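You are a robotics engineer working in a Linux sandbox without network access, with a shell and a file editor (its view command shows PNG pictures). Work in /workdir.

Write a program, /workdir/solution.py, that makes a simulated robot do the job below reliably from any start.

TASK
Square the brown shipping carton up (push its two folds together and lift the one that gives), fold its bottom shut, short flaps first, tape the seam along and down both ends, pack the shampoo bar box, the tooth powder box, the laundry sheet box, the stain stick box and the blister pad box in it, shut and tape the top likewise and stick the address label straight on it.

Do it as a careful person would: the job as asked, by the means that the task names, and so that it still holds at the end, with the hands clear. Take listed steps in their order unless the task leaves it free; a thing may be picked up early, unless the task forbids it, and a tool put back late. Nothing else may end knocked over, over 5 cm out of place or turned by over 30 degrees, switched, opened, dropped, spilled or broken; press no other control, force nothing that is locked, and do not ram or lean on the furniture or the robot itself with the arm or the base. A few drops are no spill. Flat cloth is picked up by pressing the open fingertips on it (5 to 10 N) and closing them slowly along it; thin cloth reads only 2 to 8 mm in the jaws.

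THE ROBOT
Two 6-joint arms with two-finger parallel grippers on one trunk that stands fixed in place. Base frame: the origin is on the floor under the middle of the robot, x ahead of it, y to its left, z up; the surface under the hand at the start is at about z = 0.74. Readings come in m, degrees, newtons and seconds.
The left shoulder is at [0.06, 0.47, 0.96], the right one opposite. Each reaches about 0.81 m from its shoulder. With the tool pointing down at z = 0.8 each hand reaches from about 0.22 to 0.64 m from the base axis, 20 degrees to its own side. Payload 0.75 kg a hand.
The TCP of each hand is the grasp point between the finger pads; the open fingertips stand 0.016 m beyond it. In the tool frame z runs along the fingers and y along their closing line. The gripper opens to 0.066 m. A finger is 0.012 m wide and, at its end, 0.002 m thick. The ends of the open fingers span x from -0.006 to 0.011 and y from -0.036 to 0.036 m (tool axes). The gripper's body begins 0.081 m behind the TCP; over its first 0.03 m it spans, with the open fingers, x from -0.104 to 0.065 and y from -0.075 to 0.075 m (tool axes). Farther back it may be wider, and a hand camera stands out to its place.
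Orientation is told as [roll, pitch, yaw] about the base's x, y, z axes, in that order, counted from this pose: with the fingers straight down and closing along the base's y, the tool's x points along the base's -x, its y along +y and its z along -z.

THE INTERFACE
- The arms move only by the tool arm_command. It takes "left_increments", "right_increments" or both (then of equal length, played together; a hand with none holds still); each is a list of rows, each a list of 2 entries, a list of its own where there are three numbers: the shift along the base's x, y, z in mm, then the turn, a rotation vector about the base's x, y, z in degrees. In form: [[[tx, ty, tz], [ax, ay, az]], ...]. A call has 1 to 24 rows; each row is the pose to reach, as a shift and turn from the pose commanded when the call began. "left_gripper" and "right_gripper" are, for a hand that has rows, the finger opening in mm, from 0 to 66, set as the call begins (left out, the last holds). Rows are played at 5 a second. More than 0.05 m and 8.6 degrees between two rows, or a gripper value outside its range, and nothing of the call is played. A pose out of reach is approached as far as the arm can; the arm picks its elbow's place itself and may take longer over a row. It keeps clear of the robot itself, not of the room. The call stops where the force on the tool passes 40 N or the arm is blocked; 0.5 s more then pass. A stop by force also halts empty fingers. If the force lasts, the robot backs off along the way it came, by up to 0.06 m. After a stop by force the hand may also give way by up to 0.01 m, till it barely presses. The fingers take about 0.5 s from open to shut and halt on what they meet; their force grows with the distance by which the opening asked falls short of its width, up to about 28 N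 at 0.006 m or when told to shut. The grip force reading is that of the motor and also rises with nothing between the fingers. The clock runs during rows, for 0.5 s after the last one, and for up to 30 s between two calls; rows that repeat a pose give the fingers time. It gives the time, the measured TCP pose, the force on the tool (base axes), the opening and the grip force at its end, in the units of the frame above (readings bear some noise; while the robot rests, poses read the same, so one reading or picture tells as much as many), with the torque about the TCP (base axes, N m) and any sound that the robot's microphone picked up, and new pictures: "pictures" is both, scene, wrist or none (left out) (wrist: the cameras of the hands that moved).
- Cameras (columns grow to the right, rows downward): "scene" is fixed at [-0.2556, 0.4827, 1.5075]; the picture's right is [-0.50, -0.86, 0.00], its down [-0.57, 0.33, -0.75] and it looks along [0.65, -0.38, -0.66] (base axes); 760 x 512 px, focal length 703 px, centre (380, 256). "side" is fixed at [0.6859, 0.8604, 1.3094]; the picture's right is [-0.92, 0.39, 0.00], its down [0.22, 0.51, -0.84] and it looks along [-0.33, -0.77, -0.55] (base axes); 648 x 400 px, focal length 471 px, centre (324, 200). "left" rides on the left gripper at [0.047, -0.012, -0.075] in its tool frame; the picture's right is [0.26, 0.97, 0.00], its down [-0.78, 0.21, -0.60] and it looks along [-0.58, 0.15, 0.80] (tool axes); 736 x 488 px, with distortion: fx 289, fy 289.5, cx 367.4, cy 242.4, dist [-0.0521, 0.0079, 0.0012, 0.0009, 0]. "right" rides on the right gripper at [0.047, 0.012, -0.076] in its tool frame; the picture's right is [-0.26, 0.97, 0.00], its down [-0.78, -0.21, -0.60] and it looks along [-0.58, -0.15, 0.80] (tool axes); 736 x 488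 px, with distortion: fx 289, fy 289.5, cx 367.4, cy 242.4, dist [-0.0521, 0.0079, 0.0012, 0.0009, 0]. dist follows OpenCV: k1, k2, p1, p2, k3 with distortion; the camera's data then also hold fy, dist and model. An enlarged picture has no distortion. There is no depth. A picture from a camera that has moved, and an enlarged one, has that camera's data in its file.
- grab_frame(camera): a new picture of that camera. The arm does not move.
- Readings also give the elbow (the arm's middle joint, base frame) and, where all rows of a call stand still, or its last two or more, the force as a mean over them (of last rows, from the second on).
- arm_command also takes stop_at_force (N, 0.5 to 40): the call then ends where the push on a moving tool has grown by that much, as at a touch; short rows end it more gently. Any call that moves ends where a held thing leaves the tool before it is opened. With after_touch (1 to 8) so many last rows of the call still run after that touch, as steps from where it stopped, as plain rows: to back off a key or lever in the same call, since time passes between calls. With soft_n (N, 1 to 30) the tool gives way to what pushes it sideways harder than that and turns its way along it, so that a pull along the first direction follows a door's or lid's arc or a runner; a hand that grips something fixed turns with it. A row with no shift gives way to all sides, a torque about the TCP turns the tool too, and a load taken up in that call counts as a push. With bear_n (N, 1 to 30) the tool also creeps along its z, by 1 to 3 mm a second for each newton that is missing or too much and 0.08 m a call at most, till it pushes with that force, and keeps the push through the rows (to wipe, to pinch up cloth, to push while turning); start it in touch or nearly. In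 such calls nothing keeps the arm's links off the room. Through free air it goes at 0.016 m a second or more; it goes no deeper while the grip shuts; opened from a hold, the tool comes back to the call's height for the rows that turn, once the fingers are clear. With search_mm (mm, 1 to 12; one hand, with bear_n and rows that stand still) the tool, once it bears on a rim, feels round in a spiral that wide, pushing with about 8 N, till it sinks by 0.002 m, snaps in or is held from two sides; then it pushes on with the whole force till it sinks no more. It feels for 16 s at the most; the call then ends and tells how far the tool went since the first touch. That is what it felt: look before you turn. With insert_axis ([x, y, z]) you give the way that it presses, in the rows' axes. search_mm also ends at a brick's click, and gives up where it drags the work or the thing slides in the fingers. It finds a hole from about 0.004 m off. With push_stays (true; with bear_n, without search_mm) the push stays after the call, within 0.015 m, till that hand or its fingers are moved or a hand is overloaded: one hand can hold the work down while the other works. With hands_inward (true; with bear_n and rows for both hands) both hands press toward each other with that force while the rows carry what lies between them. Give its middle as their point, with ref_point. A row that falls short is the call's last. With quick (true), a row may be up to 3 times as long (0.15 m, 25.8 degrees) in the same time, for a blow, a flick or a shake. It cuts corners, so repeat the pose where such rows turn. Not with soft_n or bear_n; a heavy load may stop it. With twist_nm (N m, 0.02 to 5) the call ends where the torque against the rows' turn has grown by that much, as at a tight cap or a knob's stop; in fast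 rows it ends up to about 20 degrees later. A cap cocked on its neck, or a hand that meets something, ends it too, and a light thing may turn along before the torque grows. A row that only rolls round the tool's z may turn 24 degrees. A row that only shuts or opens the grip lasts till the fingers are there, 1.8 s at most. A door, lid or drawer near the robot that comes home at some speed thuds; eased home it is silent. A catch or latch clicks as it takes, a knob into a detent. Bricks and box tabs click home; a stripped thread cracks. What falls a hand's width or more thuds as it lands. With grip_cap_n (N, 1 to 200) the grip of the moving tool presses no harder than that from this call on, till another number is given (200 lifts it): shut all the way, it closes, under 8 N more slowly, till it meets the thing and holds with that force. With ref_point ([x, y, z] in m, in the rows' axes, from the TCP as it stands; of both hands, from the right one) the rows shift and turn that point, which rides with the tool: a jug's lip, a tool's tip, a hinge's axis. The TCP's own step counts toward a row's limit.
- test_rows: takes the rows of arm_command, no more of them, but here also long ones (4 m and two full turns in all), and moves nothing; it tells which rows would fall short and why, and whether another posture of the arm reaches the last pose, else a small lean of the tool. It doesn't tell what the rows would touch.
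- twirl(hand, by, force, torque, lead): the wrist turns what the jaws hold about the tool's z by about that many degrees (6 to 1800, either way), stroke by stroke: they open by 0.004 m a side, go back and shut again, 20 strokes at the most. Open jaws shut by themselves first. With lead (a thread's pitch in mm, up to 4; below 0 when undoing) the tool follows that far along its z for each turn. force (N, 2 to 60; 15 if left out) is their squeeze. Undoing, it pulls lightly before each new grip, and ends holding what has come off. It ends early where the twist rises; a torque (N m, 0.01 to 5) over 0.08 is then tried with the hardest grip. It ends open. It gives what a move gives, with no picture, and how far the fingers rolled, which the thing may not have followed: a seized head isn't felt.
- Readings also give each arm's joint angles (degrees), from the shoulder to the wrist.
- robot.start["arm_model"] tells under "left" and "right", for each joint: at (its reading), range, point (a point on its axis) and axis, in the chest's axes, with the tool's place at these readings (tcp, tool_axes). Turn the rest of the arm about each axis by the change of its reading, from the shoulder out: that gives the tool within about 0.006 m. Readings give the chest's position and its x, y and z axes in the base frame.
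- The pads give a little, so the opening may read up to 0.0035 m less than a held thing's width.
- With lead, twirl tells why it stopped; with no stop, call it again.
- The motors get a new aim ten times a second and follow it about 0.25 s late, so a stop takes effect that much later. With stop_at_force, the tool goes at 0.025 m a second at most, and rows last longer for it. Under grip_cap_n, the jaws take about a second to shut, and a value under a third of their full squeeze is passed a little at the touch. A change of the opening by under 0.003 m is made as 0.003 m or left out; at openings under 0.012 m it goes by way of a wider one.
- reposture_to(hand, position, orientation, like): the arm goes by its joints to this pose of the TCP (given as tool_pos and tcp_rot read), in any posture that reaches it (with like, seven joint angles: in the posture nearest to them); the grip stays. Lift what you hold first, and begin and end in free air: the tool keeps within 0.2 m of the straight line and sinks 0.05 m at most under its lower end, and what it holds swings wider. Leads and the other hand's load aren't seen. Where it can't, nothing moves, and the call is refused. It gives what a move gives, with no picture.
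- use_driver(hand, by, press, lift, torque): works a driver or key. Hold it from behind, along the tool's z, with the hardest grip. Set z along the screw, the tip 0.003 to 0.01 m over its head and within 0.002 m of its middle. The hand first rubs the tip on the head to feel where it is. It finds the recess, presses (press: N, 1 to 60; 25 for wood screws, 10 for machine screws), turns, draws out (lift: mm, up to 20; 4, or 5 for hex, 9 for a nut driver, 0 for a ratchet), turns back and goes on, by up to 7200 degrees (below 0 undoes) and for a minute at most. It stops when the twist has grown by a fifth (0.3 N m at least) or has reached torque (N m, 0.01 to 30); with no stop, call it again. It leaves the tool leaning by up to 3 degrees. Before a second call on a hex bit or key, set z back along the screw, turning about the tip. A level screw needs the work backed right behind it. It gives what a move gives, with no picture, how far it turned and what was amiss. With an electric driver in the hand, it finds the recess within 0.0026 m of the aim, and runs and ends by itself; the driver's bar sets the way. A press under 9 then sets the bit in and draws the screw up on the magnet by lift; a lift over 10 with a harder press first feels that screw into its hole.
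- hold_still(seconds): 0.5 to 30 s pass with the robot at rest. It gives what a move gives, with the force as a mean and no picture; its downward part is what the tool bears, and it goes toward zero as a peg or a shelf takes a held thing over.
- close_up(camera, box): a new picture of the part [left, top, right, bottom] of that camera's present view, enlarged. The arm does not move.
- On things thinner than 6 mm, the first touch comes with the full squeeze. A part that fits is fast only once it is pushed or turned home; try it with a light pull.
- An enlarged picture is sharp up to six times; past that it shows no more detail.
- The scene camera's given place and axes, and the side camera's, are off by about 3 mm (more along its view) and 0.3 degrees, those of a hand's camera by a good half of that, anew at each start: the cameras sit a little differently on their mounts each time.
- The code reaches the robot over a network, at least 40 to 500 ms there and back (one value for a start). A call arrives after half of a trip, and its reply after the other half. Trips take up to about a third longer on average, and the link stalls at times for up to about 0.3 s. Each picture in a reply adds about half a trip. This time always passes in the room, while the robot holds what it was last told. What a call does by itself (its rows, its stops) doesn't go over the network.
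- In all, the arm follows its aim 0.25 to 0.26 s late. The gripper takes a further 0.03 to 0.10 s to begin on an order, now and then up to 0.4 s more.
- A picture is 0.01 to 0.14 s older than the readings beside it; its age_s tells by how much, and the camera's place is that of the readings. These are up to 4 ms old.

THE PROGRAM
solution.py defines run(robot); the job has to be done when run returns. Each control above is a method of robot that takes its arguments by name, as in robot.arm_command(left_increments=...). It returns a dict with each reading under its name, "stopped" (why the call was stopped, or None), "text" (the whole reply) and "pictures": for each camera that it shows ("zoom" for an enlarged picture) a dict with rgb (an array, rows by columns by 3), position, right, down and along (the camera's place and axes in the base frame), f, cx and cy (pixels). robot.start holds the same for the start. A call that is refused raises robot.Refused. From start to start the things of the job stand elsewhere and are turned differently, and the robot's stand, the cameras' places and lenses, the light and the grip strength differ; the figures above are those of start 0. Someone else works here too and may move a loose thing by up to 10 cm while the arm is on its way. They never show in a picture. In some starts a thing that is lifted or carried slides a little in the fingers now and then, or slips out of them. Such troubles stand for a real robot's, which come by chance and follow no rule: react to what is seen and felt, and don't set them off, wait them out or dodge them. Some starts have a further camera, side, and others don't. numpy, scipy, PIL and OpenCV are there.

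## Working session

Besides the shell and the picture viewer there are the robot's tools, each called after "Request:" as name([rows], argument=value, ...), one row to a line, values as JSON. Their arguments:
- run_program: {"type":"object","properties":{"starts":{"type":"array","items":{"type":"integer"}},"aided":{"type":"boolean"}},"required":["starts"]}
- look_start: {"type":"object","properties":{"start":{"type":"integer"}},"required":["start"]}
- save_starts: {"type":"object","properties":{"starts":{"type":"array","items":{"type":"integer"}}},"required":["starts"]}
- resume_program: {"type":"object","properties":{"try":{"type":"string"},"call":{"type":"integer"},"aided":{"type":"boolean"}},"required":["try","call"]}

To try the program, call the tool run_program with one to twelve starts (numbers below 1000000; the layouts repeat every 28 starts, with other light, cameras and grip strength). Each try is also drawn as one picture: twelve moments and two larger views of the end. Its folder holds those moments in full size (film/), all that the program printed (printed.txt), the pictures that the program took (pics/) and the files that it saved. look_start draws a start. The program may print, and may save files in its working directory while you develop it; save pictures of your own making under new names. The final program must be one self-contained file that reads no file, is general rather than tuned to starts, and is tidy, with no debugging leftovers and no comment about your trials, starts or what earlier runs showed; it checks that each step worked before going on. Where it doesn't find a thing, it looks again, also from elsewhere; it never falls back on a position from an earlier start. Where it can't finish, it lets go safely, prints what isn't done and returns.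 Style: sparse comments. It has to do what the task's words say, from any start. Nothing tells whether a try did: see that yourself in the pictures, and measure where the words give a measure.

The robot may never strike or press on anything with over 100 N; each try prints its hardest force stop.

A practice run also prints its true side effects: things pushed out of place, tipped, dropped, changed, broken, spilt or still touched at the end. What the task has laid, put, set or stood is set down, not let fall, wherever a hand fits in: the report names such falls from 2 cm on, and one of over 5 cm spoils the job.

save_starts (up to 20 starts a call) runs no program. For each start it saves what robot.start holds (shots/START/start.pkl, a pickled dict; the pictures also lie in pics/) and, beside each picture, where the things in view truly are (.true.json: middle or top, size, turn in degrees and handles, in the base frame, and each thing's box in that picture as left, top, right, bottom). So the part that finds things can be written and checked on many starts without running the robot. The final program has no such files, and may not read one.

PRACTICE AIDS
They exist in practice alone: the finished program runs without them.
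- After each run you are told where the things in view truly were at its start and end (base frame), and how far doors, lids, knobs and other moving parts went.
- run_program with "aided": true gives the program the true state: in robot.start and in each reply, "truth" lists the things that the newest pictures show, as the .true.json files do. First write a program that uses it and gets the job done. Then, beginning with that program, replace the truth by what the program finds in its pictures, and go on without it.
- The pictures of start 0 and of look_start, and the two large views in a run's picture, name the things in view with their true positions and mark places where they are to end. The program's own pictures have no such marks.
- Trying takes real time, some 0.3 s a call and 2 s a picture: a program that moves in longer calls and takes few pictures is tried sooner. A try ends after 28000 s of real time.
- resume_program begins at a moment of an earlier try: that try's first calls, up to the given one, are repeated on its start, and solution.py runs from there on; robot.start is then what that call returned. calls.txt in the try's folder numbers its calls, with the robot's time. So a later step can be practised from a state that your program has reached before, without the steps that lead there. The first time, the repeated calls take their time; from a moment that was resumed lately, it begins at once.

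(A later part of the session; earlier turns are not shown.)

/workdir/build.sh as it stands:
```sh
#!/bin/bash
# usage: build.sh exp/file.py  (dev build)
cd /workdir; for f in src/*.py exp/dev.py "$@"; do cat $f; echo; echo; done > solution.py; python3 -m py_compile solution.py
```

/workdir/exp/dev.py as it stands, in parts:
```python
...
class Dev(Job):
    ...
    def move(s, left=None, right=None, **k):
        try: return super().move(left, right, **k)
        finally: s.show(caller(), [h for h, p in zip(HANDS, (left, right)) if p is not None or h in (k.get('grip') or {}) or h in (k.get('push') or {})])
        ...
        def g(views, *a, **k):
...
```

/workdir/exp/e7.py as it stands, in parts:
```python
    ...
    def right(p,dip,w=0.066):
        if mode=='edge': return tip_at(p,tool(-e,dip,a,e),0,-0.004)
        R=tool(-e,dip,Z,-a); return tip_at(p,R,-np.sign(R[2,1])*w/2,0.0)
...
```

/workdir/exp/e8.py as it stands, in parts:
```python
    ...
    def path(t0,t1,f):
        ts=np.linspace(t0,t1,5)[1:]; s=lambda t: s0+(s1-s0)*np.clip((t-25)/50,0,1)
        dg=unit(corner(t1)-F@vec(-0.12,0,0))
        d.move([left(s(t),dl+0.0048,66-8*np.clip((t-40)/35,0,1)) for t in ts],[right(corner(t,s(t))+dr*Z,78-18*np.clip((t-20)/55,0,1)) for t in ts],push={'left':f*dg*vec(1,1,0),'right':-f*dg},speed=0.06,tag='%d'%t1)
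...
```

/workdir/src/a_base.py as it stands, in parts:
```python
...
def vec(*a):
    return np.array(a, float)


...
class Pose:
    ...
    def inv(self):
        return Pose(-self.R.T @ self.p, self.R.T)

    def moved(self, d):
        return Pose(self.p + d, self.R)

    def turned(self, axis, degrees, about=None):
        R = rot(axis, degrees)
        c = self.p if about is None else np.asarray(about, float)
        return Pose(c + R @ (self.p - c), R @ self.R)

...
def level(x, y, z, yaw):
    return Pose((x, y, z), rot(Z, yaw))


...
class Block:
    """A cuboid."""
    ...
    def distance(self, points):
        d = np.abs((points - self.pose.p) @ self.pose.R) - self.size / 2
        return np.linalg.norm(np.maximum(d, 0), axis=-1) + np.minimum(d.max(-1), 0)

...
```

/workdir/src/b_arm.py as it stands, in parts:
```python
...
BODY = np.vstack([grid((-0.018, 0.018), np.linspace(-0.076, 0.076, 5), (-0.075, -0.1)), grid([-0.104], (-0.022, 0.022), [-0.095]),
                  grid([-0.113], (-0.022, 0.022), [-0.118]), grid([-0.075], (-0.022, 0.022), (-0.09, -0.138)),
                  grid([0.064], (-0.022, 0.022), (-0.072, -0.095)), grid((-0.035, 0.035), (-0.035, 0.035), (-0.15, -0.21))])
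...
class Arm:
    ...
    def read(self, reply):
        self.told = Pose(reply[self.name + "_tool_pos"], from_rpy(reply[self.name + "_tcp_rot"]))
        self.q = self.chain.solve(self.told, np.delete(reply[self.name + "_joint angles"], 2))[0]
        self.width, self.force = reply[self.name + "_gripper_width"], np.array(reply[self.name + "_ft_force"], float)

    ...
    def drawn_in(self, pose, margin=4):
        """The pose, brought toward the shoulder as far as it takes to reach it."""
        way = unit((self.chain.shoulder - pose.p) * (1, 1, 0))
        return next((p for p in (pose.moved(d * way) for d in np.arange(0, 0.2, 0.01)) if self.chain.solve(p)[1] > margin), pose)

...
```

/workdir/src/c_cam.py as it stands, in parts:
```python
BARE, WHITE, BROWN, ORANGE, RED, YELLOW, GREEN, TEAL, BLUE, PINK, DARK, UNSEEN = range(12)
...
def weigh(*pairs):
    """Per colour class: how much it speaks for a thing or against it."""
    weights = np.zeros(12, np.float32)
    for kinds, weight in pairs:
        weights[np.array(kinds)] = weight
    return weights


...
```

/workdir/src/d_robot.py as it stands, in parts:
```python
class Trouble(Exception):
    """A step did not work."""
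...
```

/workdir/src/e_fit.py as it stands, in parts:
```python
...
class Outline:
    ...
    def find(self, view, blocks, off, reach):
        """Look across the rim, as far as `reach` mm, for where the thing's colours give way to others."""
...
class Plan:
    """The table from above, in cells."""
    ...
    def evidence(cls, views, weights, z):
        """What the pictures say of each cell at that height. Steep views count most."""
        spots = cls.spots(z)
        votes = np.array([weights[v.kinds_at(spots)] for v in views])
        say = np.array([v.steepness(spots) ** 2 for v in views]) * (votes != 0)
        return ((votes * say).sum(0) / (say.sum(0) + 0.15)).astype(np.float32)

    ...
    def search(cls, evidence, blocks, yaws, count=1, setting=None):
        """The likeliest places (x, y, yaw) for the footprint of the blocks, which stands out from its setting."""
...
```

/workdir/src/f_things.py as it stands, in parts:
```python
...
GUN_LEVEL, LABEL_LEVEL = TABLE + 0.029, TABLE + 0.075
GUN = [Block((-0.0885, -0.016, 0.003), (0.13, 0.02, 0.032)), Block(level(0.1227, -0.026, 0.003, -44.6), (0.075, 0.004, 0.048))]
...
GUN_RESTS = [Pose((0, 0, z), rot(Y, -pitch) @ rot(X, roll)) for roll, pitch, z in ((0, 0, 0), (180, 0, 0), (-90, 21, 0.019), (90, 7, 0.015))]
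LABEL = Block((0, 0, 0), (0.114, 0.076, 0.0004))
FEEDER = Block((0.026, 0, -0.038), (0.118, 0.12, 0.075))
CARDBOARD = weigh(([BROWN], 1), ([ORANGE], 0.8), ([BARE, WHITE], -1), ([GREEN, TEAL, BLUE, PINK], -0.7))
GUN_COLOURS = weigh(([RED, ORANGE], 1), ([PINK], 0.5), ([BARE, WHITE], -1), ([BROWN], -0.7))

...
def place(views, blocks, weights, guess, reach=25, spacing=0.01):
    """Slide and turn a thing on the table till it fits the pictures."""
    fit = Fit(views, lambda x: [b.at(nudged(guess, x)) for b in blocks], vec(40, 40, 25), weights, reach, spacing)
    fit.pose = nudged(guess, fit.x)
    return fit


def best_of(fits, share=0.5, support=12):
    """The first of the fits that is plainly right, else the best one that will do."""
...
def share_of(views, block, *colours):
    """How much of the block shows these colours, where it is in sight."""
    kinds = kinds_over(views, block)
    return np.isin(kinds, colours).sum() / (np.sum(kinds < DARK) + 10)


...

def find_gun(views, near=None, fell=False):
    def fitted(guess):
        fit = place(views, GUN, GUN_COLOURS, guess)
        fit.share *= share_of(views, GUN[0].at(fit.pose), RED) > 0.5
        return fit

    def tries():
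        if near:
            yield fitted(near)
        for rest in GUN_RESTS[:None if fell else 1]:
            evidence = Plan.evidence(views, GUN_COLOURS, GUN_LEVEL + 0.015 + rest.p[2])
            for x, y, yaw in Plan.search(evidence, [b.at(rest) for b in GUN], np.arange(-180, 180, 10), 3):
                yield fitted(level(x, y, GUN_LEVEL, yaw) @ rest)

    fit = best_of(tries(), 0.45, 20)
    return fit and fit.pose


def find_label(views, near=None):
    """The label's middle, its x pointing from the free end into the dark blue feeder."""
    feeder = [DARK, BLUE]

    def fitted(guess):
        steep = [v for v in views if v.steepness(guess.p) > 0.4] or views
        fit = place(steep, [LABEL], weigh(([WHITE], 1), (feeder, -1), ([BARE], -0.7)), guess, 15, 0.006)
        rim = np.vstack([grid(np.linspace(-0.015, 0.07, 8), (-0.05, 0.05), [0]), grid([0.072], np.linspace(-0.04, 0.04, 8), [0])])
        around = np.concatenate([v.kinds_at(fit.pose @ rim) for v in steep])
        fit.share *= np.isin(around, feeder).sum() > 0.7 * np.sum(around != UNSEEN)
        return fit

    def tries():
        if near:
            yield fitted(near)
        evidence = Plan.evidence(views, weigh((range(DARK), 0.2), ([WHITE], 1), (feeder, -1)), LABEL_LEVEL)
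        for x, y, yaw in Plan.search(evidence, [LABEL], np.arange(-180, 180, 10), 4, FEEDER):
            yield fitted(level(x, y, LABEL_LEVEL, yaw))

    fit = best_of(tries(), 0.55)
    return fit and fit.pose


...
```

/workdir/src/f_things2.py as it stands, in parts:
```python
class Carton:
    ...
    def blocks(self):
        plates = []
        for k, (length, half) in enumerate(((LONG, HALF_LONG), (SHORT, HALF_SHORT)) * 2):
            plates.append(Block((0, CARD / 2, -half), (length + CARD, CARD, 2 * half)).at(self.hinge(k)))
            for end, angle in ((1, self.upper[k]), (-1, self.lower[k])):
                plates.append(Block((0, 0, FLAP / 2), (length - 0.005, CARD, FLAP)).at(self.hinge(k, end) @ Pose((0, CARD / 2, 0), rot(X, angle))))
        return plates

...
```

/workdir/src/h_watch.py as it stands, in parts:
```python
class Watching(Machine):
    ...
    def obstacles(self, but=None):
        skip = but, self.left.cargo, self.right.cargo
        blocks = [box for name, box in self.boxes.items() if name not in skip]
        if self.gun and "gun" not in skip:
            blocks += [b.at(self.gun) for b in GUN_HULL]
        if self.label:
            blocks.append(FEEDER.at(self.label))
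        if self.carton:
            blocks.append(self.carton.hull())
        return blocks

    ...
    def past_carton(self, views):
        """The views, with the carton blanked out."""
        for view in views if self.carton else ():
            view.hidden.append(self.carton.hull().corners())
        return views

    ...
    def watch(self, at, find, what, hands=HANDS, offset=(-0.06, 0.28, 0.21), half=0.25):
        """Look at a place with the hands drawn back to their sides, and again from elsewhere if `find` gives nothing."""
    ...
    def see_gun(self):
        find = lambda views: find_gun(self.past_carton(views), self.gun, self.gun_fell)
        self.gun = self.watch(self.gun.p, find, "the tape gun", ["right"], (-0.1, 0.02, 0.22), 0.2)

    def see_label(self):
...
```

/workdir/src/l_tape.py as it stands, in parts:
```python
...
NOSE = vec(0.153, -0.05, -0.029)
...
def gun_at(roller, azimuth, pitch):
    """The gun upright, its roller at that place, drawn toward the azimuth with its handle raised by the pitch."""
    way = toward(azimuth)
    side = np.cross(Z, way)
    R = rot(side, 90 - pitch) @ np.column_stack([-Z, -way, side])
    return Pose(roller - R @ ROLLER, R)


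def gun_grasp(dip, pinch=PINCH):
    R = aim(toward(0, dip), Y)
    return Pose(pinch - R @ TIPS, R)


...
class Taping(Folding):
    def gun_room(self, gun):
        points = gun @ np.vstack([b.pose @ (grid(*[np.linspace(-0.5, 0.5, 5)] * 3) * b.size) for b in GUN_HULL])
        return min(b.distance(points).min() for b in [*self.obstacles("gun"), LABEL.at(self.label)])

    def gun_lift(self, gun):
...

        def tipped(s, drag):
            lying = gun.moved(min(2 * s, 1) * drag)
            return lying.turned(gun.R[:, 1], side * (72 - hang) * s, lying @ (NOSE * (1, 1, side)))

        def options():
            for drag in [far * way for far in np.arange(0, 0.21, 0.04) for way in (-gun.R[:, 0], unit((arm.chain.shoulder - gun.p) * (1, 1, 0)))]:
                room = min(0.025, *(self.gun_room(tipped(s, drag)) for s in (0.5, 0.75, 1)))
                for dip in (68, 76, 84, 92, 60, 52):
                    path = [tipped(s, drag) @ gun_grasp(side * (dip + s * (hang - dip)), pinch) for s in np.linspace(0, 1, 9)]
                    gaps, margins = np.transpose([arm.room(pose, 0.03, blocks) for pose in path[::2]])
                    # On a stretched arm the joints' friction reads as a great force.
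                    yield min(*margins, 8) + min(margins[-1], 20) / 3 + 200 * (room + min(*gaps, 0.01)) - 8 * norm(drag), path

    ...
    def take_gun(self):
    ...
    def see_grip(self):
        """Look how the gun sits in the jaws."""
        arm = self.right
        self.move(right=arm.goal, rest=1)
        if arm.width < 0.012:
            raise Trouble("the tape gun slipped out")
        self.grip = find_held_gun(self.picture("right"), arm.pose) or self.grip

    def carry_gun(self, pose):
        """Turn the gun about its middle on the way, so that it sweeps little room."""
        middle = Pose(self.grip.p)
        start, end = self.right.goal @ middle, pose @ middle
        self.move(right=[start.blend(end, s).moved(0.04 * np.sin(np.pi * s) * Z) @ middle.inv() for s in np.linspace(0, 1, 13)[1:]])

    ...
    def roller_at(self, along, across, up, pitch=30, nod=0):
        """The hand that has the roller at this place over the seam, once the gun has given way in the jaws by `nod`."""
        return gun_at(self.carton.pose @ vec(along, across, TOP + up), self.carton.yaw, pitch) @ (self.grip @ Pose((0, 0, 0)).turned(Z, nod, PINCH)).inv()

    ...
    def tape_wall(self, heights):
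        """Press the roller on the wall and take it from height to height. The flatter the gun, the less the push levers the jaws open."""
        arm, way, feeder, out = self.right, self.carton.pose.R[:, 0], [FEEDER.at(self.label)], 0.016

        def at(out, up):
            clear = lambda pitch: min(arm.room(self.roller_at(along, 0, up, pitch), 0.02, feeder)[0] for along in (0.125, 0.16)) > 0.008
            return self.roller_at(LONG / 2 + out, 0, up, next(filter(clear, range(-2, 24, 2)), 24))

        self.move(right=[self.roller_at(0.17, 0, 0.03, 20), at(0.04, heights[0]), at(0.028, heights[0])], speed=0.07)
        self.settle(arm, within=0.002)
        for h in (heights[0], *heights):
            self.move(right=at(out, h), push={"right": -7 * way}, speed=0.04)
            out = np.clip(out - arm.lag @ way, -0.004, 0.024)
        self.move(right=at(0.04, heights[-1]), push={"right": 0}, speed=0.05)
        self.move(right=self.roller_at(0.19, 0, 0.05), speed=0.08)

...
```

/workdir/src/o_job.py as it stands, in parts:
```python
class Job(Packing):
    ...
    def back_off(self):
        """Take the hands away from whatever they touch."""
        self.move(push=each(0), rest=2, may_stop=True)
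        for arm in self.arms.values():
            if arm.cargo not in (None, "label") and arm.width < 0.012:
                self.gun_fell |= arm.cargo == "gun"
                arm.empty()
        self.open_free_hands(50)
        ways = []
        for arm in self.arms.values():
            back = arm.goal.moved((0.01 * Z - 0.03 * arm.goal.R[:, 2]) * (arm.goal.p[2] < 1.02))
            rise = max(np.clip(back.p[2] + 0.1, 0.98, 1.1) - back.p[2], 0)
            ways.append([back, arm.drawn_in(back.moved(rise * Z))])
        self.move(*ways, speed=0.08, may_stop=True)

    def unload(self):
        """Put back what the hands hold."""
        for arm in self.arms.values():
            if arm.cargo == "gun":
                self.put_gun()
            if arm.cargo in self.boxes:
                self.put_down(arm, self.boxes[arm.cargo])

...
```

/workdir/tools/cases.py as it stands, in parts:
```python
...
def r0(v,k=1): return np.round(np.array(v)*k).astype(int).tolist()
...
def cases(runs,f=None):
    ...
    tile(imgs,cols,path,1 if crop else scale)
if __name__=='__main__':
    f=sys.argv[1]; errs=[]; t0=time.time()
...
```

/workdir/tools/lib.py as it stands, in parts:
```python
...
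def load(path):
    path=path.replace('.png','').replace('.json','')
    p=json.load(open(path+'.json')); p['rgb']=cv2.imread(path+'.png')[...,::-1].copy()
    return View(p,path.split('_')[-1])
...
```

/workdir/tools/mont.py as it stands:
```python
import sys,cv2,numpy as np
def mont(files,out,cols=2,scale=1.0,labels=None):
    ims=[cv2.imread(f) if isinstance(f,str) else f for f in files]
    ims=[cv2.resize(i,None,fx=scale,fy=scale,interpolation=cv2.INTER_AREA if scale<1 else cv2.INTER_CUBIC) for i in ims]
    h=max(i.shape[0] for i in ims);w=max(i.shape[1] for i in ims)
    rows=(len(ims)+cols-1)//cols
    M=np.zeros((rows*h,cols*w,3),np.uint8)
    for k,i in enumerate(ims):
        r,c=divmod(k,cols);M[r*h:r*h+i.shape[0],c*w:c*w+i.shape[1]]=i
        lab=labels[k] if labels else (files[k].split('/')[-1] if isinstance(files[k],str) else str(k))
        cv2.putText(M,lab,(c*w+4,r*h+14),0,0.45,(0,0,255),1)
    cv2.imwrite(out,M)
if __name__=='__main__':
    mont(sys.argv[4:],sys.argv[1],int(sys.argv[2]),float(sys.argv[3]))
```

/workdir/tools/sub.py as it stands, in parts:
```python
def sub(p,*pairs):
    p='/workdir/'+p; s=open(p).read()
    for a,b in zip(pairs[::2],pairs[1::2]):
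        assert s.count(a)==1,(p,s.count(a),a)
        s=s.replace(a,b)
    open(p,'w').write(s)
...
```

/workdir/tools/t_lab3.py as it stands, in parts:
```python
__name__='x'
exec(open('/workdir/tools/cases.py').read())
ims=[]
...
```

View /workdir/view/m.png

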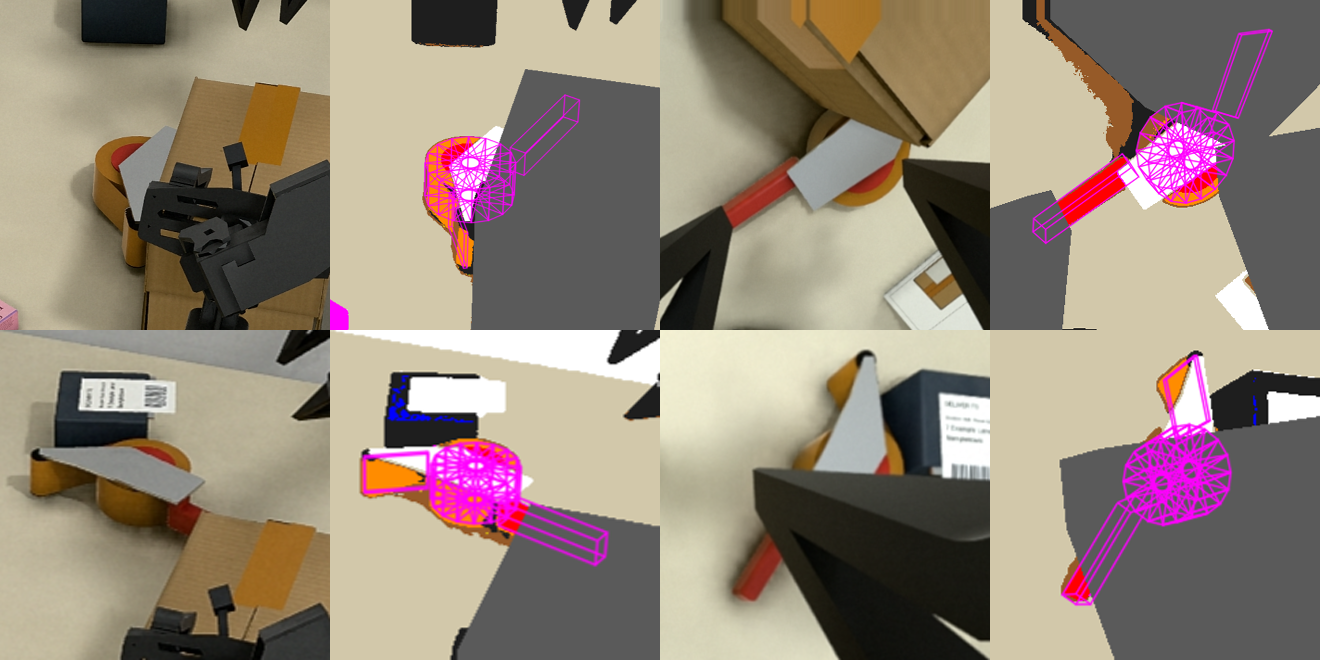

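```bash
cd /workdir; awk '/^====/{on=($3==21)} on' runs/069_start898035/log.txt | grep -n -B5 -A1 'stopped in row' | grep -v '^[0-9]*.!!!!' | sed -e 's/stopped in row \([0-9]* (.\).*measured one/STOP \1/' -e 's/ r=\[[^]]*\]//g' -e 's/# .*held=/held=/; s/# .*//' | cut -c1-190; grep -h 'put_gun:2\|take_gun:23' runs/069_start898035/log.txt | sed -e 's/stopped in row \([0-9]* (.\).*measured one/STOP \1/' -e 's/ r=\[[^]]*\]//g' -e 's/# .*//' | cut -c1-150
```

```text
19-[570] tape_seam:8  | r [442 -202 1005] d=[-0.1 1.7 1.5] F=[10 5 0] w=22.0 q=[14 27 82 56 90 -9] held=[-27 19 86]/20/4 roller=[50 -1 9] || heard: rip
20-[571] tape_seam:8  | r [442 -222 1004] d=[-0.5 2.0 1.1] F=[9 4 0] w=22.0 q=[12 26 83 55 92 -11] held=[-26 19 85]/20/4 roller=[69 -2 10] || heard: rip
21-[572] tape_seam:8  | r [443 -242 1004] d=[-0.1 2.2 0.9] F=[9 3 -1] w=22.0 q=[9 25 84 54 93 -12] held=[-26 19 85]/20/4 roller=[89 -4 10] || heard: rip
22-[573] tape_seam:8  | r [443 -261 1004] d=[-0.1 2.7 1.2] F=[8 2 0] w=22.0 q=[7 25 85 53 95 -14] held=[-26 19 86]/20/4 roller=[107 -4 10] || heard: rip
23-[574] tape_seam:11  | r [444 -266 1031] d=[0.4 0.2 -1.6] F=[4 2 -9] w=21.8 q=[6 23 82 54 98 -8] held=[-27 19 86]/20/1 roller=[121 -1 27]
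24:[575] tape_wall:8 STOP 17 (r | r [448 -362 893] d=[-0.0 -0.0 -0.0] F=[-1 0 5] w=21.8 q=[-10 49 88 65 111 -48] held=[-26 15 87]/20/1 roller=[160 -2 6]
26-==== [575] 21 recover t=851 rt=2364
--
56-[614] take_gun:21  | r [585 -235 965] d=[-2.1 -0.3 -5.0] F=[-12 -6 -5] w=21.8 q=[25 35 59 -5 70 12] held=[-29 19 84]/22/0 roller=[266 291 -64]
57-[615] take_gun:23  | r [538 -252 1045] d=[-2.0 -0.7 -4.6] F=[13 7 -1] w=21.8 q=[26 22 64 -5 77 12] held=[-29 19 84]/21/1 roller=[280 242 16]
58-[616] tape_half:10  | r [439 -232 1076] d=[-0.5 0.4 -2.5] F=[9 2 -3] w=21.8 q=[10 12 90 60 83 -5] held=[-28 20 85]/21/1 roller=[82 54 89]
59-[617] see_grip:3  | r [438 -232 1075] d=[-0.9 0.3 -2.8] F=[10 1 -4] w=21.8 q=[10 12 91 60 83 -6] held=[-29 21 85]/21/1 roller=[82 54 89]
60-  see held [-29, 19, 86]/20/0 true [-29, 21, 85]/21/1 roller err [-1, -1, -4] 0.2s
61:[619] tape_wall:8 STOP 22 (r | r [447 -358 883] d=[-0.0 -0.0 -0.0] F=[3 0 4] w=21.8 q=[-9 47 89 62 106 -45] held=[-27 15 87]/21/0 roller=[163 -3 -34]
63-==== [619] 21 recover t=914 rt=2622
[215] take_gun:23  | r [544 -249 1045] d=[0.6 0.4 -4.8] F=[14 7 -1] w=21.8 q=[26 24 62 -4 77 12] 
[241] put_gun:2  | r [549 -234 1032] d=[1.2 0.6 -1.2] F=[0 0 -1] w=21.8 q=[27 26 60 -5 77 13] 
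[296] take_gun:23  | r [540 -255 1047] d=[0.2 -1.0 -3.0] F=[14 6 -2] w=21.8 q=[25 23 63 -4 77 12] 
[321] put_gun:2  | r [547 -233 1030] d=[0.2 1.6 -1.5] F=[1 0 -1] w=21.8 q=[27 26 61 -5 76 13] 
[562] take_gun:23  | r [541 -251 1045] d=[0.7 0.3 -4.6] F=[14 6 -2] w=21.8 q=[26 23 62 -4 78 12] 
[581] put_gun:2  | r [541 -236 1022] d=[-3.4 -1.0 -8.8] F=[-10 -6 -6] w=21.8 q=[28 25 64 -5 74 13] 
[615] take_gun:23  | r [538 -252 1045] d=[-2.0 -0.7 -4.6] F=[13 7 -1] w=21.8 q=[26 22 64 -5 77 12] 
[625] put_gun:2  | r [539 -234 1023] d=[-4.6 0.9 -8.8] F=[-10 -6 -7] w=21.8 q=[28 24 65 -6 74 14] 
[660] take_gun:23  | r [538 -251 1046] d=[-2.3 -0.7 -3.7] F=[14 6 -1] w=21.8 q=[26 23 63 -5 77 11] 
[678] put_gun:2  | r [538 -235 1022] d=[-3.2 0.4 -4.3] F=[0 0 0] w=21.8 q=[28 24 66 -5 74 13] 
[742] take_gun:23  | r [537 -252 1044] d=[-3.7 -1.3 -5.6] F=[8 3 -6] w=21.8 q=[26 23 64 -4 77 12] 
[768] put_gun:2  | r [544 -231 1027] d=[-2.3 3.0 -4.2] F=[-10 -5 -6] w=21.8 q=[28 26 62 -5 76 13] 
```

```bash
cd /workdir; grep -h '^!!!!' runs/069_start898035/log.txt | cut -c1-260; grep -h 'tape_wall' runs/069_start898035/log.txt | sed -n '21,36p' | sed -e 's/stopped in row \([0-9]* (.\).*measured one/STOP \1/' -e 's/ r=\[[^]]*\]//g' -e 's/# .*held=/held=/; s/# .*//' | cut -c1-170; ls runs/069_start898035/film; grep -n 'see find_label' runs/069_start898035/log.txt | head -3; sed -n '575,577p' runs/069_start898035/calls.txt | cut -c1-200
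```

```text
!!!! [575] tape the top's first half: the arms were stopped: stopped in row 17 (right hand): the force on the tool passed its limit at 40 N (the readings are from after the stop); the commanded pose is now the measured one
!!!! [619] tape the top's first half: the arms were stopped: stopped in row 22 (right hand): the force on the tool passed its limit at 50 N (the readings are from after the stop); the commanded pose is now the measured one
[619] tape_wall:8 STOP 22 (r | r [447 -358 883] d=[-0.0 -0.0 -0.0] F=[3 0 4] w=21.8 q=[-9 47 89 62 106 -45] held=[-27 15 87]/21/0 roller=[163 -3 -34]
[664] tape_wall:8  | r [446 -335 876] d=[0.1 -2.2 -0.6] F=[7 -1 -8] w=21.8 q=[-5 45 90 59 100 -44] held=[-29 17 83]/23/1 roller=[151 4 -62]
[665] tape_wall:9  | r [445 -334 876] d=[-0.3 -0.3 -0.8] F=[-7 -1 -1] w=21.8 q=[-5 45 90 59 100 -45] held=[-29 16 83]/23/0 roller=[149 3 -62]
[666] tape_wall:11  | r [445 -317 876] d=[-0.3 3.8 -0.2] F=[9 -6 -10] w=22.2 q=[-3 45 90 62 99 -45] held=[-30 13 84]/22/-2 roller=[137 1 -69] || heard: rip
[667] tape_wall:11  | r [445 -315 876] d=[-0.1 2.8 -0.7] F=[8 -6 -9] w=22.7 q=[-3 45 90 62 99 -45] held=[-29 12 83]/22/-4 roller=[138 1 -75]
[668] tape_wall:11  | r [444 -316 879] d=[-1.2 1.3 -2.4] F=[-6 -6 -2] w=22.7 q=[-3 45 90 62 101 -45] held=[-29 11 84]/22/-4 roller=[137 -3 -67]
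[669] tape_wall:11  | r [445 -319 884] d=[-0.3 0.4 -3.3] F=[-8 -7 -2] w=22.7 q=[-3 45 90 63 102 -45] held=[-29 10 84]/22/-4 roller=[137 -3 -59] || heard: rip
[670] tape_wall:11  | r [446 -321 890] d=[0.1 -0.3 -2.7] F=[-5 -6 -2] w=22.7 q=[-4 46 89 64 104 -45] held=[-29 10 83]/23/-4 roller=[137 -1 -46] || heard: snap rip
[671] tape_wall:11  | r [446 -327 888] d=[0.2 -1.4 -1.8] F=[-6 -7 -2] w=22.7 q=[-5 48 89 66 106 -47] held=[-29 10 84]/22/-4 roller=[136 -1 -32]
[672] tape_wall:11  | r [446 -329 893] d=[-0.1 -0.6 -2.1] F=[-5 -6 -2] w=22.7 q=[-5 48 89 67 108 -48] held=[-28 9 84]/22/-5 roller=[138 -3 -23]
[673] tape_wall:11  | r [446 -331 898] d=[-0.1 -1.0 -1.7] F=[-7 -6 -2] w=22.7 q=[-5 48 89 67 109 -49] held=[-28 9 84]/22/-5 roller=[137 -3 -8] || heard: rip
[674] tape_wall:13  | r [447 -361 899] d=[0.8 -1.2 -0.8] F=[-8 2 0] w=22.7 q=[-9 49 87 65 112 -51] held=[-27 8 84]/22/-5 roller=[167 -1 -6]
[675] tape_wall:14  | r [445 -344 1040] d=[-0.6 -1.2 0.2] F=[3 0 -8] w=22.7 q=[-4 24 80 53 109 -16] held=[-28 11 83]/22/-5 roller=[207 -2 34]
[756] tape_wall:8  | r [428 -349 867] d=[3.3 -3.4 1.4] F=[4 -1 -6] w=21.8 q=[-9 49 95 66 106 -58] held=[-27 16 85]/21/1 roller=[151 10 -15]
[757] tape_wall:9  | r [425 -345 863] d=[-0.0 1.2 -2.5] F=[-2 0 -1] w=21.8 q=[-8 50 95 65 106 -58] held=[-26 15 84]/21/1 roller=[147 2 -19]
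[758] tape_wall:11  | r [423 -335 863] d=[-2.1 -0.5 -3.3] F=[2 -9 -11] w=21.8 q=[-7 50 96 67 106 -57] held=[-28 15 85]/22/1 roller=[137 1 -21] || heard: rip
00_0s.png
01_42s.png
02_81s.png
03_141s.png
04_228s.png
05_353s.png
06_516s.png
07_606s.png
08_695s.png
09_851s.png
10_1013s.png
11_1221s.png
12:  see find_label [534, -391, 815]/13 err [2.2, -1.3, 0.0]/-0.2  0.2s
715:  see find_label [534, -391, 815]/13 err [2.7, -0.6, 0.0]/0.1  0.0s
575 851.2 s arm_command
576 851.3 s grab_frame
577 851.5 s grab_frame
```

```bash
cd /workdir; cat > /tmp/t3.py <<'E'
import glob,os,cv2,numpy as np
d='/workdir/runs/069_start898035'
calls=[int(l.split()[0]) for l in open(d+'/calls.txt') if 'grab' in l or 'close' in l]
pics=[p for p in sorted(glob.glob(d+'/pics/*.png'),key=lambda p:int(os.path.basename(p).split('_')[0])) if '/000_' not in p]
where=dict(zip(calls[::-1],pics[::-1]))
print(*[where[k] for k in (576,577,620,621)])
E
python tools/mont.py view/m.png 2 0.9 $(python /tmp/t3.py | cut -d' ' -f1,2)
```

```text
(no output)
```

View /workdir/view/m.png

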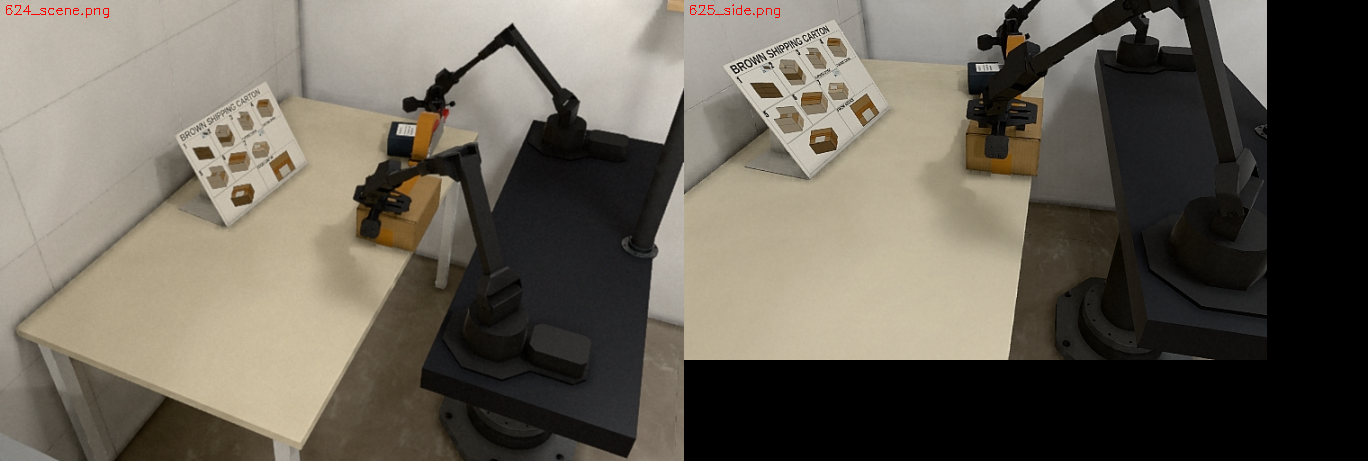

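```bash
cd /workdir; cat tools/lib.py | head -20; cat > /tmp/t4.py <<'E'
exec(open('/workdir/tools/cases.py').read().split('if __name__')[0])
st=pickle.load(open('/workdir/runs/069_start898035/states.pkl','rb'))
def bk(v):
    if isinstance(v, tuple):
        if v[0] == 'arr': return np.array(v[1])
        o = object.__new__(globals()[v[0]]); vars(o).update(bk(v[1])); return o
    if isinstance(v, dict): return {k: bk(x) for k, x in v.items()}
    return [bk(x) for x in v] if isinstance(v, list) else v
start=pickle.load(open('/workdir/shots/19/start.pkl','rb'))
class R: pass
R.start=start
J=Job(R)
for n,ups in ((550,-0.014),(595,-0.058)):
    own=bk(st[n]['own']); vars(J).update({k:own[k] for k in ('carton','label','gun')}); J.grip=bk(st[595]['own'])['grip']
    arm=J.right; F=FEEDER.at(J.label)
    print(brief if 0 else r0(J.carton.pose.p,1000), r0(J.carton.yaw))
    for pitch in (-2,2,6,10,14,18):
        out=[]
        for along in (0.125,0.145,0.16,0.17):
            pose=J.roller_at(along,0,ups,pitch); pts=pose@BODY; d=F.distance(pts); k=d.argmin()
            out.append('%s %d pt%s lab %d'%(r0(pose.p,1000),d[k]*1000,r0(BODY[k],1000),1000*LABEL.at(J.label).distance(pts).min()))
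        print(pitch,' | '.join(out).replace(', ',' '))
E
python /tmp/t4.py
```

```text
import sys,pickle,json,glob,os,time,numpy as np
for f in sorted(glob.glob('/workdir/src/*.py')):
    if os.path.basename(f)[0]<=os.environ.get('UPTO','z'): exec(compile(open(f).read(),f,'exec'))
np.set_printoptions(precision=2,suppress=True,linewidth=220)
PAL=np.array([(170,200,210),(255,255,255),(40,90,150),(0,140,255),(0,0,255),(0,255,255),(0,200,0),(200,200,0),(255,0,0),(255,0,255),(30,30,30),(90,90,90)],np.uint8)
def load(path):
    path=path.replace('.png','').replace('.json','')
    p=json.load(open(path+'.json')); p['rgb']=cv2.imread(path+'.png')[...,::-1].copy()
    return View(p,path.split('_')[-1])
def draw(v,blocks,img=None,col=(0,0,255),scale=1):
    if img is None: img=cv2.resize(v.rgb[...,::-1],None,fx=scale,fy=scale,interpolation=cv2.INTER_CUBIC)
    for b in blocks:
        c=b.corners()
        if v.depth(c).min()<0.01: continue
        px=np.round(((v.project(c)+0.5)*scale-0.5)*16).astype(np.int32)
        for a in range(8):
            for bit in(1,2,4):
                if not a&bit: cv2.line(img,tuple(px[a].tolist()),tuple(px[a+bit].tolist()),col,1,cv2.LINE_AA,4)
    return img
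def tile(imgs,cols,path='/workdir/view/m.png',scale=1):
[434, 29, 793] -89
-2 [444 -330 858] 5 pt[-35 -35 -150] lab 2 | [445 -350 858] 14 pt[-18 -76 -100] lab 2 | [445 -365 858] 17 pt[-18 -76 -100] lab 3 | [445 -375 858] 19 pt[-18 -76 -100] lab 3
2 [444 -328 875] 10 pt[-18 -76 -100] lab 12 | [445 -348 875] 14 pt[-18 -76 -100] lab 12 | [445 -363 875] 17 pt[-18 -76 -100] lab 13 | [445 -373 875] 19 pt[-18 -76 -100] lab 13
6 [444 -324 891] 15 pt[-18 -76 -100] lab 7 | [444 -344 891] 18 pt[-18 -76 -100] lab 7 | [445 -359 891] 21 pt[-18 -76 -100] lab 7 | [445 -369 891] 22 pt[-18 -76 -100] lab 7
10 [444 -320 906] 32 pt[-18 -76 -75] lab 28 | [444 -340 906] 34 pt[-18 -76 -75] lab 28 | [445 -355 906] 36 pt[-18 -76 -75] lab 28 | [445 -365 906] 37 pt[-18 -76 -75] lab 28
14 [444 -314 922] 52 pt[-18 -76 -75] lab 49 | [444 -334 922] 53 pt[-18 -76 -75] lab 49 | [445 -349 922] 54 pt[-18 -76 -75] lab 49 | [445 -359 922] 55 pt[-18 -76 -75] lab 49
18 [444 -307 937] 72 pt[-18 -76 -75] lab 70 | [444 -327 937] 73 pt[-18 -76 -75] lab 70 | [444 -342 937] 73 pt[-18 -76 -75] lab 70 | [445 -352 937] 74 pt[-18 -76 -75] lab 70
[434, 29, 793] -89
-2 [445 -331 814] -24 pt[-113 -22 -118] lab 2 | [445 -351 814] -23 pt[-75 -22 -90] lab 2 | [446 -366 814] -23 pt[-75 -22 -90] lab 2 | [446 -376 814] -18 pt[-75 -22 -90] lab 2
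2 [445 -329 831] -3 pt[-104 -22 -95] lab 3 | [445 -349 831] -3 pt[-104 -22 -95] lab 3 | [445 -364 831] -3 pt[-104 -22 -95] lab 3 | [446 -374 831] -3 pt[-104 -22 -95] lab 4
6 [445 -325 847] 10 pt[-18 -76 -100] lab 0 | [445 -345 847] 14 pt[-18 -38 -100] lab 0 | [445 -360 847] 16 pt[-104 -22 -95] lab 0 | [446 -370 847] 16 pt[-104 -22 -95] lab 0
10 [444 -321 862] 10 pt[-18 -76 -100] lab 11 | [445 -341 862] 14 pt[-18 -76 -100] lab 11 | [445 -356 862] 17 pt[-18 -76 -100] lab 15 | [446 -366 862] 19 pt[-18 -76 -100] lab 15
14 [444 -315 878] 15 pt[-18 -76 -75] lab 5 | [445 -335 878] 18 pt[-18 -76 -100] lab 5 | [445 -350 878] 20 pt[-18 -76 -100] lab 5 | [445 -360 878] 22 pt[-18 -76 -100] lab 5
18 [444 -308 893] 30 pt[-18 -76 -75] lab 26 | [445 -328 893] 31 pt[-18 -76 -75] lab 26 | [445 -343 893] 33 pt[-18 -76 -75] lab 26 | [445 -353 893] 34 pt[-18 -76 -75] lab 26/tmp/t4.py:2: DeprecationWarning: Pickle, copy, and deepcopy support will be removed from itertools in Python 3.14.
  st=pickle.load(open('/workdir/runs/069_start898035/states.pkl','rb'))
```

```bash
cd /workdir; cat tools/sub.py | head -20; python - <<'E'
import sys; sys.path.insert(0,'tools')
from sub import *
sub('src/f_things.py','''FEEDER = Block((0.026, 0, -0.038), (0.118, 0.12, 0.075))
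''','''FEEDER = Block((0.026, 0, -0.038), (0.118, 0.12, 0.075))
FEEDER_HULL = [FEEDER, Block((0, 0, -0.037), (0.116, 0.08, 0.076))]
''')
sub('src/h_watch.py','''            blocks.append(FEEDER.at(self.label))
''','''            blocks += [b.at(self.label) for b in FEEDER_HULL]
''')
sub('src/l_tape.py','''for b in [*self.obstacles("gun"), LABEL.at(self.label)])''','''for b in self.obstacles("gun"))''')
sub('src/l_tape.py','''[FEEDER.at(self.label)], 0.016''','''[b.at(self.label) for b in FEEDER_HULL], 0.016''')
sub('src/l_tape.py','''for along in (0.125, 0.16)) > 0.008''','''for along in (0.125, 0.16)) > 0.01''')
sub('src/l_tape.py','''
        def tipped(s, drag):
            lying = gun.moved(min(2 * s, 1) * drag)
            return lying.turned(gun.R[:, 1], side * (72 - hang) * s, lying @ (NOSE * (1, 1, side)))
''','''        tilt = 72 - max(hang, 0) if side > 0 else -45 - hang

        def tipped(s, drag):
            lying = gun.moved(min(2 * s, 1) * drag)
            return lying.turned(gun.R[:, 1], tilt * s, lying @ (NOSE * (1, 1, side)))
''')
sub('src/l_tape.py','''gun_grasp(side * (dip + s * (hang - dip)), pinch)''','''gun_grasp(side * dip * (1 - s) + hang * s, pinch)''')
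s=open('src/f_things.py').read()
a=s.index('def find_gun('); b=s.index('def find_label(')
s=s[:a]+'''def find_handle(views):
    bar, red = Block((0, 0, 0), GUN[0].size), Plan.evidence(views, weigh((range(DARK), -0.3), ([RED], 1)), GUN_LEVEL + 0.01)
    (x, y, yaw), = Plan.search(red, [bar], np.arange(0, 180, 10))
    handle = level(x, y, GUN_LEVEL, yaw)
    return handle if share_of(views, bar.at(handle), RED) > 0.25 else None


def find_gun(views, near=None, fell=False):
    """Once it has fallen, the gun may rest in any way and show its pale side plate."""
    weights = GUN_COLOURS * (np.arange(len(GUN_COLOURS)) != WHITE if fell else 1)

    def fitted(guess):
        fit = place(views, GUN, weights, guess)
        fit.share *= share_of(views, GUN[0].at(fit.pose), RED) > 0.5
        return fit

    def tries():
        if near:
            yield fitted(near)
        handle = find_handle(views)
        for rest in GUN_RESTS[:None if fell else 1] if handle else ():
            yield from (fitted(handle.turned(Z, turn) @ rest.moved(-(rest @ GUN[0].pose.p) * (1, 1, 0))) for turn in (0, 180))
        for x, y, yaw in Plan.search(Plan.evidence(views, weights, GUN_LEVEL + 0.015), GUN, np.arange(-180, 180, 10), 3):
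            yield fitted(level(x, y, GUN_LEVEL, yaw))

    fit = best_of(tries(), 0.45, 20)
    return fit and fit.pose


'''+s[b:]
open('src/f_things.py','w').write(s)
sub('src/h_watch.py','''        find = lambda views: find_gun(self.past_carton(views), self.gun, self.gun_fell)
        self.gun = self.watch(self.gun.p, find, "the tape gun", ["right"], (-0.1, 0.02, 0.22), 0.2)
''','''        watch = lambda at, find: self.watch(at.p, lambda views: find(self.past_carton(views)), "the tape gun", ["right"], (-0.1, 0.02, 0.22), 0.2)
        at = watch(self.gun, find_handle) if self.gun_fell else self.gun
        self.gun = watch(at, lambda views: find_gun(views, self.gun, self.gun_fell))
''')
sub('src/o_job.py','''                self.gun_fell |= arm.cargo == "gun"
''','''                if arm.cargo == "gun":
                    self.gun_fell, self.gun = True, level(*(arm.pose @ self.grip.p)[:2], GUN_LEVEL, self.gun.yaw)
''')
E
cat > /tmp/t5.py <<'E'
import warnings; warnings.simplefilter('ignore')
exec(open('/workdir/tools/cases.py').read().split('if __name__')[0])
for c in cases([(69,'54817'),(68,'470874'),(68,'175041'),(69,'388059')],'find_gun'):
    fell=len(c['a'])>1 and c['a'][1] or c['tag'].startswith('068')
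    if not fell: continue
    views=c['views'](); t=time.time(); h=find_handle(views); g=find_gun(views,c['a'][0] if c['a'] else None,True)
    print(c['tag'],'true',c['want'] and (r0(c['want'].p,1000),r0(c['want'].yaw)),'handle',h and (r0(h.p[:2],1000),r0(h.yaw)),'got',g and (r0(g.p,1000),r0(g.yaw),r0(g.R[2,2])),'%.1fs'%(time.time()-t))
E
python /tmp/t5.py | sed 's/, / /g'
```

```text
def sub(p,*pairs):
    p='/workdir/'+p; s=open(p).read()
    for a,b in zip(pairs[::2],pairs[1::2]):
        assert s.count(a)==1,(p,s.count(a),a)
        s=s.replace(a,b)
    open(p,'w').write(s)
def between(p,a,b,new):
    p='/workdir/'+p; s=open(p).read(); i=s.index(a); j=s.index(b,i) if b else len(s)
    open(p,'w').write(s[:i]+new+s[j:])
069/54817#26 s8 true ([496 -21 767] 77) handle ([460 -104] 80) got ([494 -17 769] 79 -1) 1.0s
069/54817#27 s8 true ([496 -21 767] 77) handle ([464 -104] 80) got ([496 -21 769] 78 -1) 1.1s
069/54817#28 s8 true ([496 -21 767] 77) handle ([456 -112] 80) got ([497 -24 769] 76 -1) 1.2s
069/54817#30 s8 true ([496 -21 767] 77) handle ([460 -108] 80) got ([496 -23 769] 77 -1) 1.2s
069/54817#31 s8 true ([496 -21 767] 77) handle ([456 -104] 80) got ([496 -25 769] 76 -1) 1.1s
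069/54817#34 s8 true ([542 -236 767] -17) handle ([508 -180] 100) got None 1.1s
069/54817#35 s8 true ([542 -236 767] -17) handle ([460 -188] 160) got ([545 -238 769] -17 -1) 1.1s
069/54817#36 s8 true ([542 -236 767] -17) handle ([508 -180] 100) got None 1.1s
069/54817#38 s8 true ([542 -236 767] -17) handle ([500 -164] 110) got None 0.9s
069/54817#39 s8 true ([542 -236 767] -17) handle ([460 -188] 160) got ([544 -238 769] -17 -1) 0.9s
069/54817#40 s8 true ([542 -236 767] -17) handle ([508 -180] 100) got None 0.9s
068/470874#1 s1 true None handle ([304 -260] 10) got ([384 -228 769] 9 1) 1.3s
068/470874#23 s8 true None handle ([300 -260] 10) got ([386 -229 769] 9 1) 0.2s
068/470874#30 s10 true None handle ([284 -304] 10) got ([368 -282 788] 28 0) 1.2s
068/470874#31 s10 true None handle ([288 -320] 20) got ([365 -279 788] 29 0) 1.2s
068/470874#32 s10 true None handle ([284 -308] 20) got ([367 -282 788] 28 0) 1.0s
068/470874#35 s10 true None handle ([300 -304] 30) got ([378 -272 788] 28 0) 1.1s
068/470874#36 s10 true None handle ([300 -308] 20) got ([378 -270 788] 29 0) 1.1s
068/470874#37 s10 true None handle ([300 -300] 20) got ([380 -274 788] 27 0) 1.1s
068/470874#40 s10 true None handle ([304 -304] 30) got ([379 -272 788] 28 0) 1.0s
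068/470874#41 s10 true None handle ([300 -308] 20) got ([378 -270 788] 29 0) 1.0s
068/470874#42 s10 true None handle ([300 -300] 20) got ([380 -274 788] 27 0) 1.1s
068/470874#45 s10 true None handle ([304 -304] 30) got ([379 -272 788] 28 0) 1.1s
068/470874#46 s10 true None handle ([304 -308] 20) got ([378 -270 788] 29 0) 1.2s
068/470874#47 s10 true None handle ([296 -300] 20) got ([380 -274 788] 27 0) 1.2s
068/470874#50 s10 true None handle ([300 -304] 30) got ([378 -272 788] 28 0) 1.1s
068/470874#51 s10 true None handle ([304 -308] 20) got ([378 -270 788] 29 0) 1.2s
068/470874#52 s10 true None handle ([296 -300] 20) got ([380 -274 788] 27 0) 1.2s
068/175041#1 s1 true None handle ([376 -576] 10) got ([455 -537 769] 12 1) 1.4s
068/175041#51 s8 true None handle ([376 -572] 10) got ([457 -538 769] 11 1) 1.1s
068/175041#57 s8 true None handle ([380 -576] 20) got ([462 -538 769] 13 1) 1.0s
068/175041#63 s8 true None handle ([316 -532] 10) got ([385 -534 788] 4 0) 1.0s
068/175041#64 s8 true None handle ([308 -532] 10) got ([385 -532 788] 4 0) 1.0s
068/175041#65 s8 true None handle ([312 -532] 10) got ([385 -534 788] 3 0) 1.0s
068/175041#68 s8 true None handle ([312 -536] 20) got ([385 -534 788] 4 0) 1.0s
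068/175041#69 s8 true None handle ([312 -540] 30) got ([383 -531 788] 5 0) 1.0s
068/175041#70 s8 true None handle ([312 -532] 10) got ([385 -535 788] 3 0) 0.9s
069/388059#34 s10 true ([436 -325 769] 12) handle ([352 -360] 10) got ([436 -323 769] 12 1) 0.9s
069/388059#35 s10 true ([436 -325 769] 12) handle ([352 -360] 10) got ([436 -324 769] 12 1) 1.0s
```

```bash
cd /workdir; python -W ignore tools/cases.py find_gun 69 2>&1 | tail -8 | cut -c1-200; cat > exp/drop.py <<'E'
HELP = False
def drop_steps(s):
    def drop(k):
        def f():
            if k in s.dropped: return
            s.take_gun(); s.see_grip()
            c = s.gun_place.p
            up = gun_at(vec(0.5 + 0.02 * (k % 3), c[1] + 0.12, 0.8 + 0.02 * (k % 2)), 10 * k - 10, 10 + 8 * k) @ s.grip.inv()
            up = up.turned(up.R[:, 2], (0, 25, 45, -15, 60)[k], (up @ s.grip).p)
            up = s.right.drawn_in(up, 8)
            s.carry_gun(up); s.dropped.add(k)
            s.move(grip={"right": 60}, rest=4); s.move(grip={"right": 0}, rest=4, right=s.right.goal.moved(0.05 * Z))
            raise Trouble("dropped on purpose")
        return f
    s.dropped = set()
    return [("learn", s.learn_arms), ("survey", s.survey)] + [("drop %d" % k, drop(k)) for k in range(5)]
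Job.steps = drop_steps
E
./build.sh exp/drop.py
```

```text
069/54817#34 s8  3 NONE
069/54817#36 s8  3 NONE
069/54817#38 s8  3 NONE
069/54817#40 s8  3 NONE
find_gun 73 median 2.6 p90 5.0 63s
```

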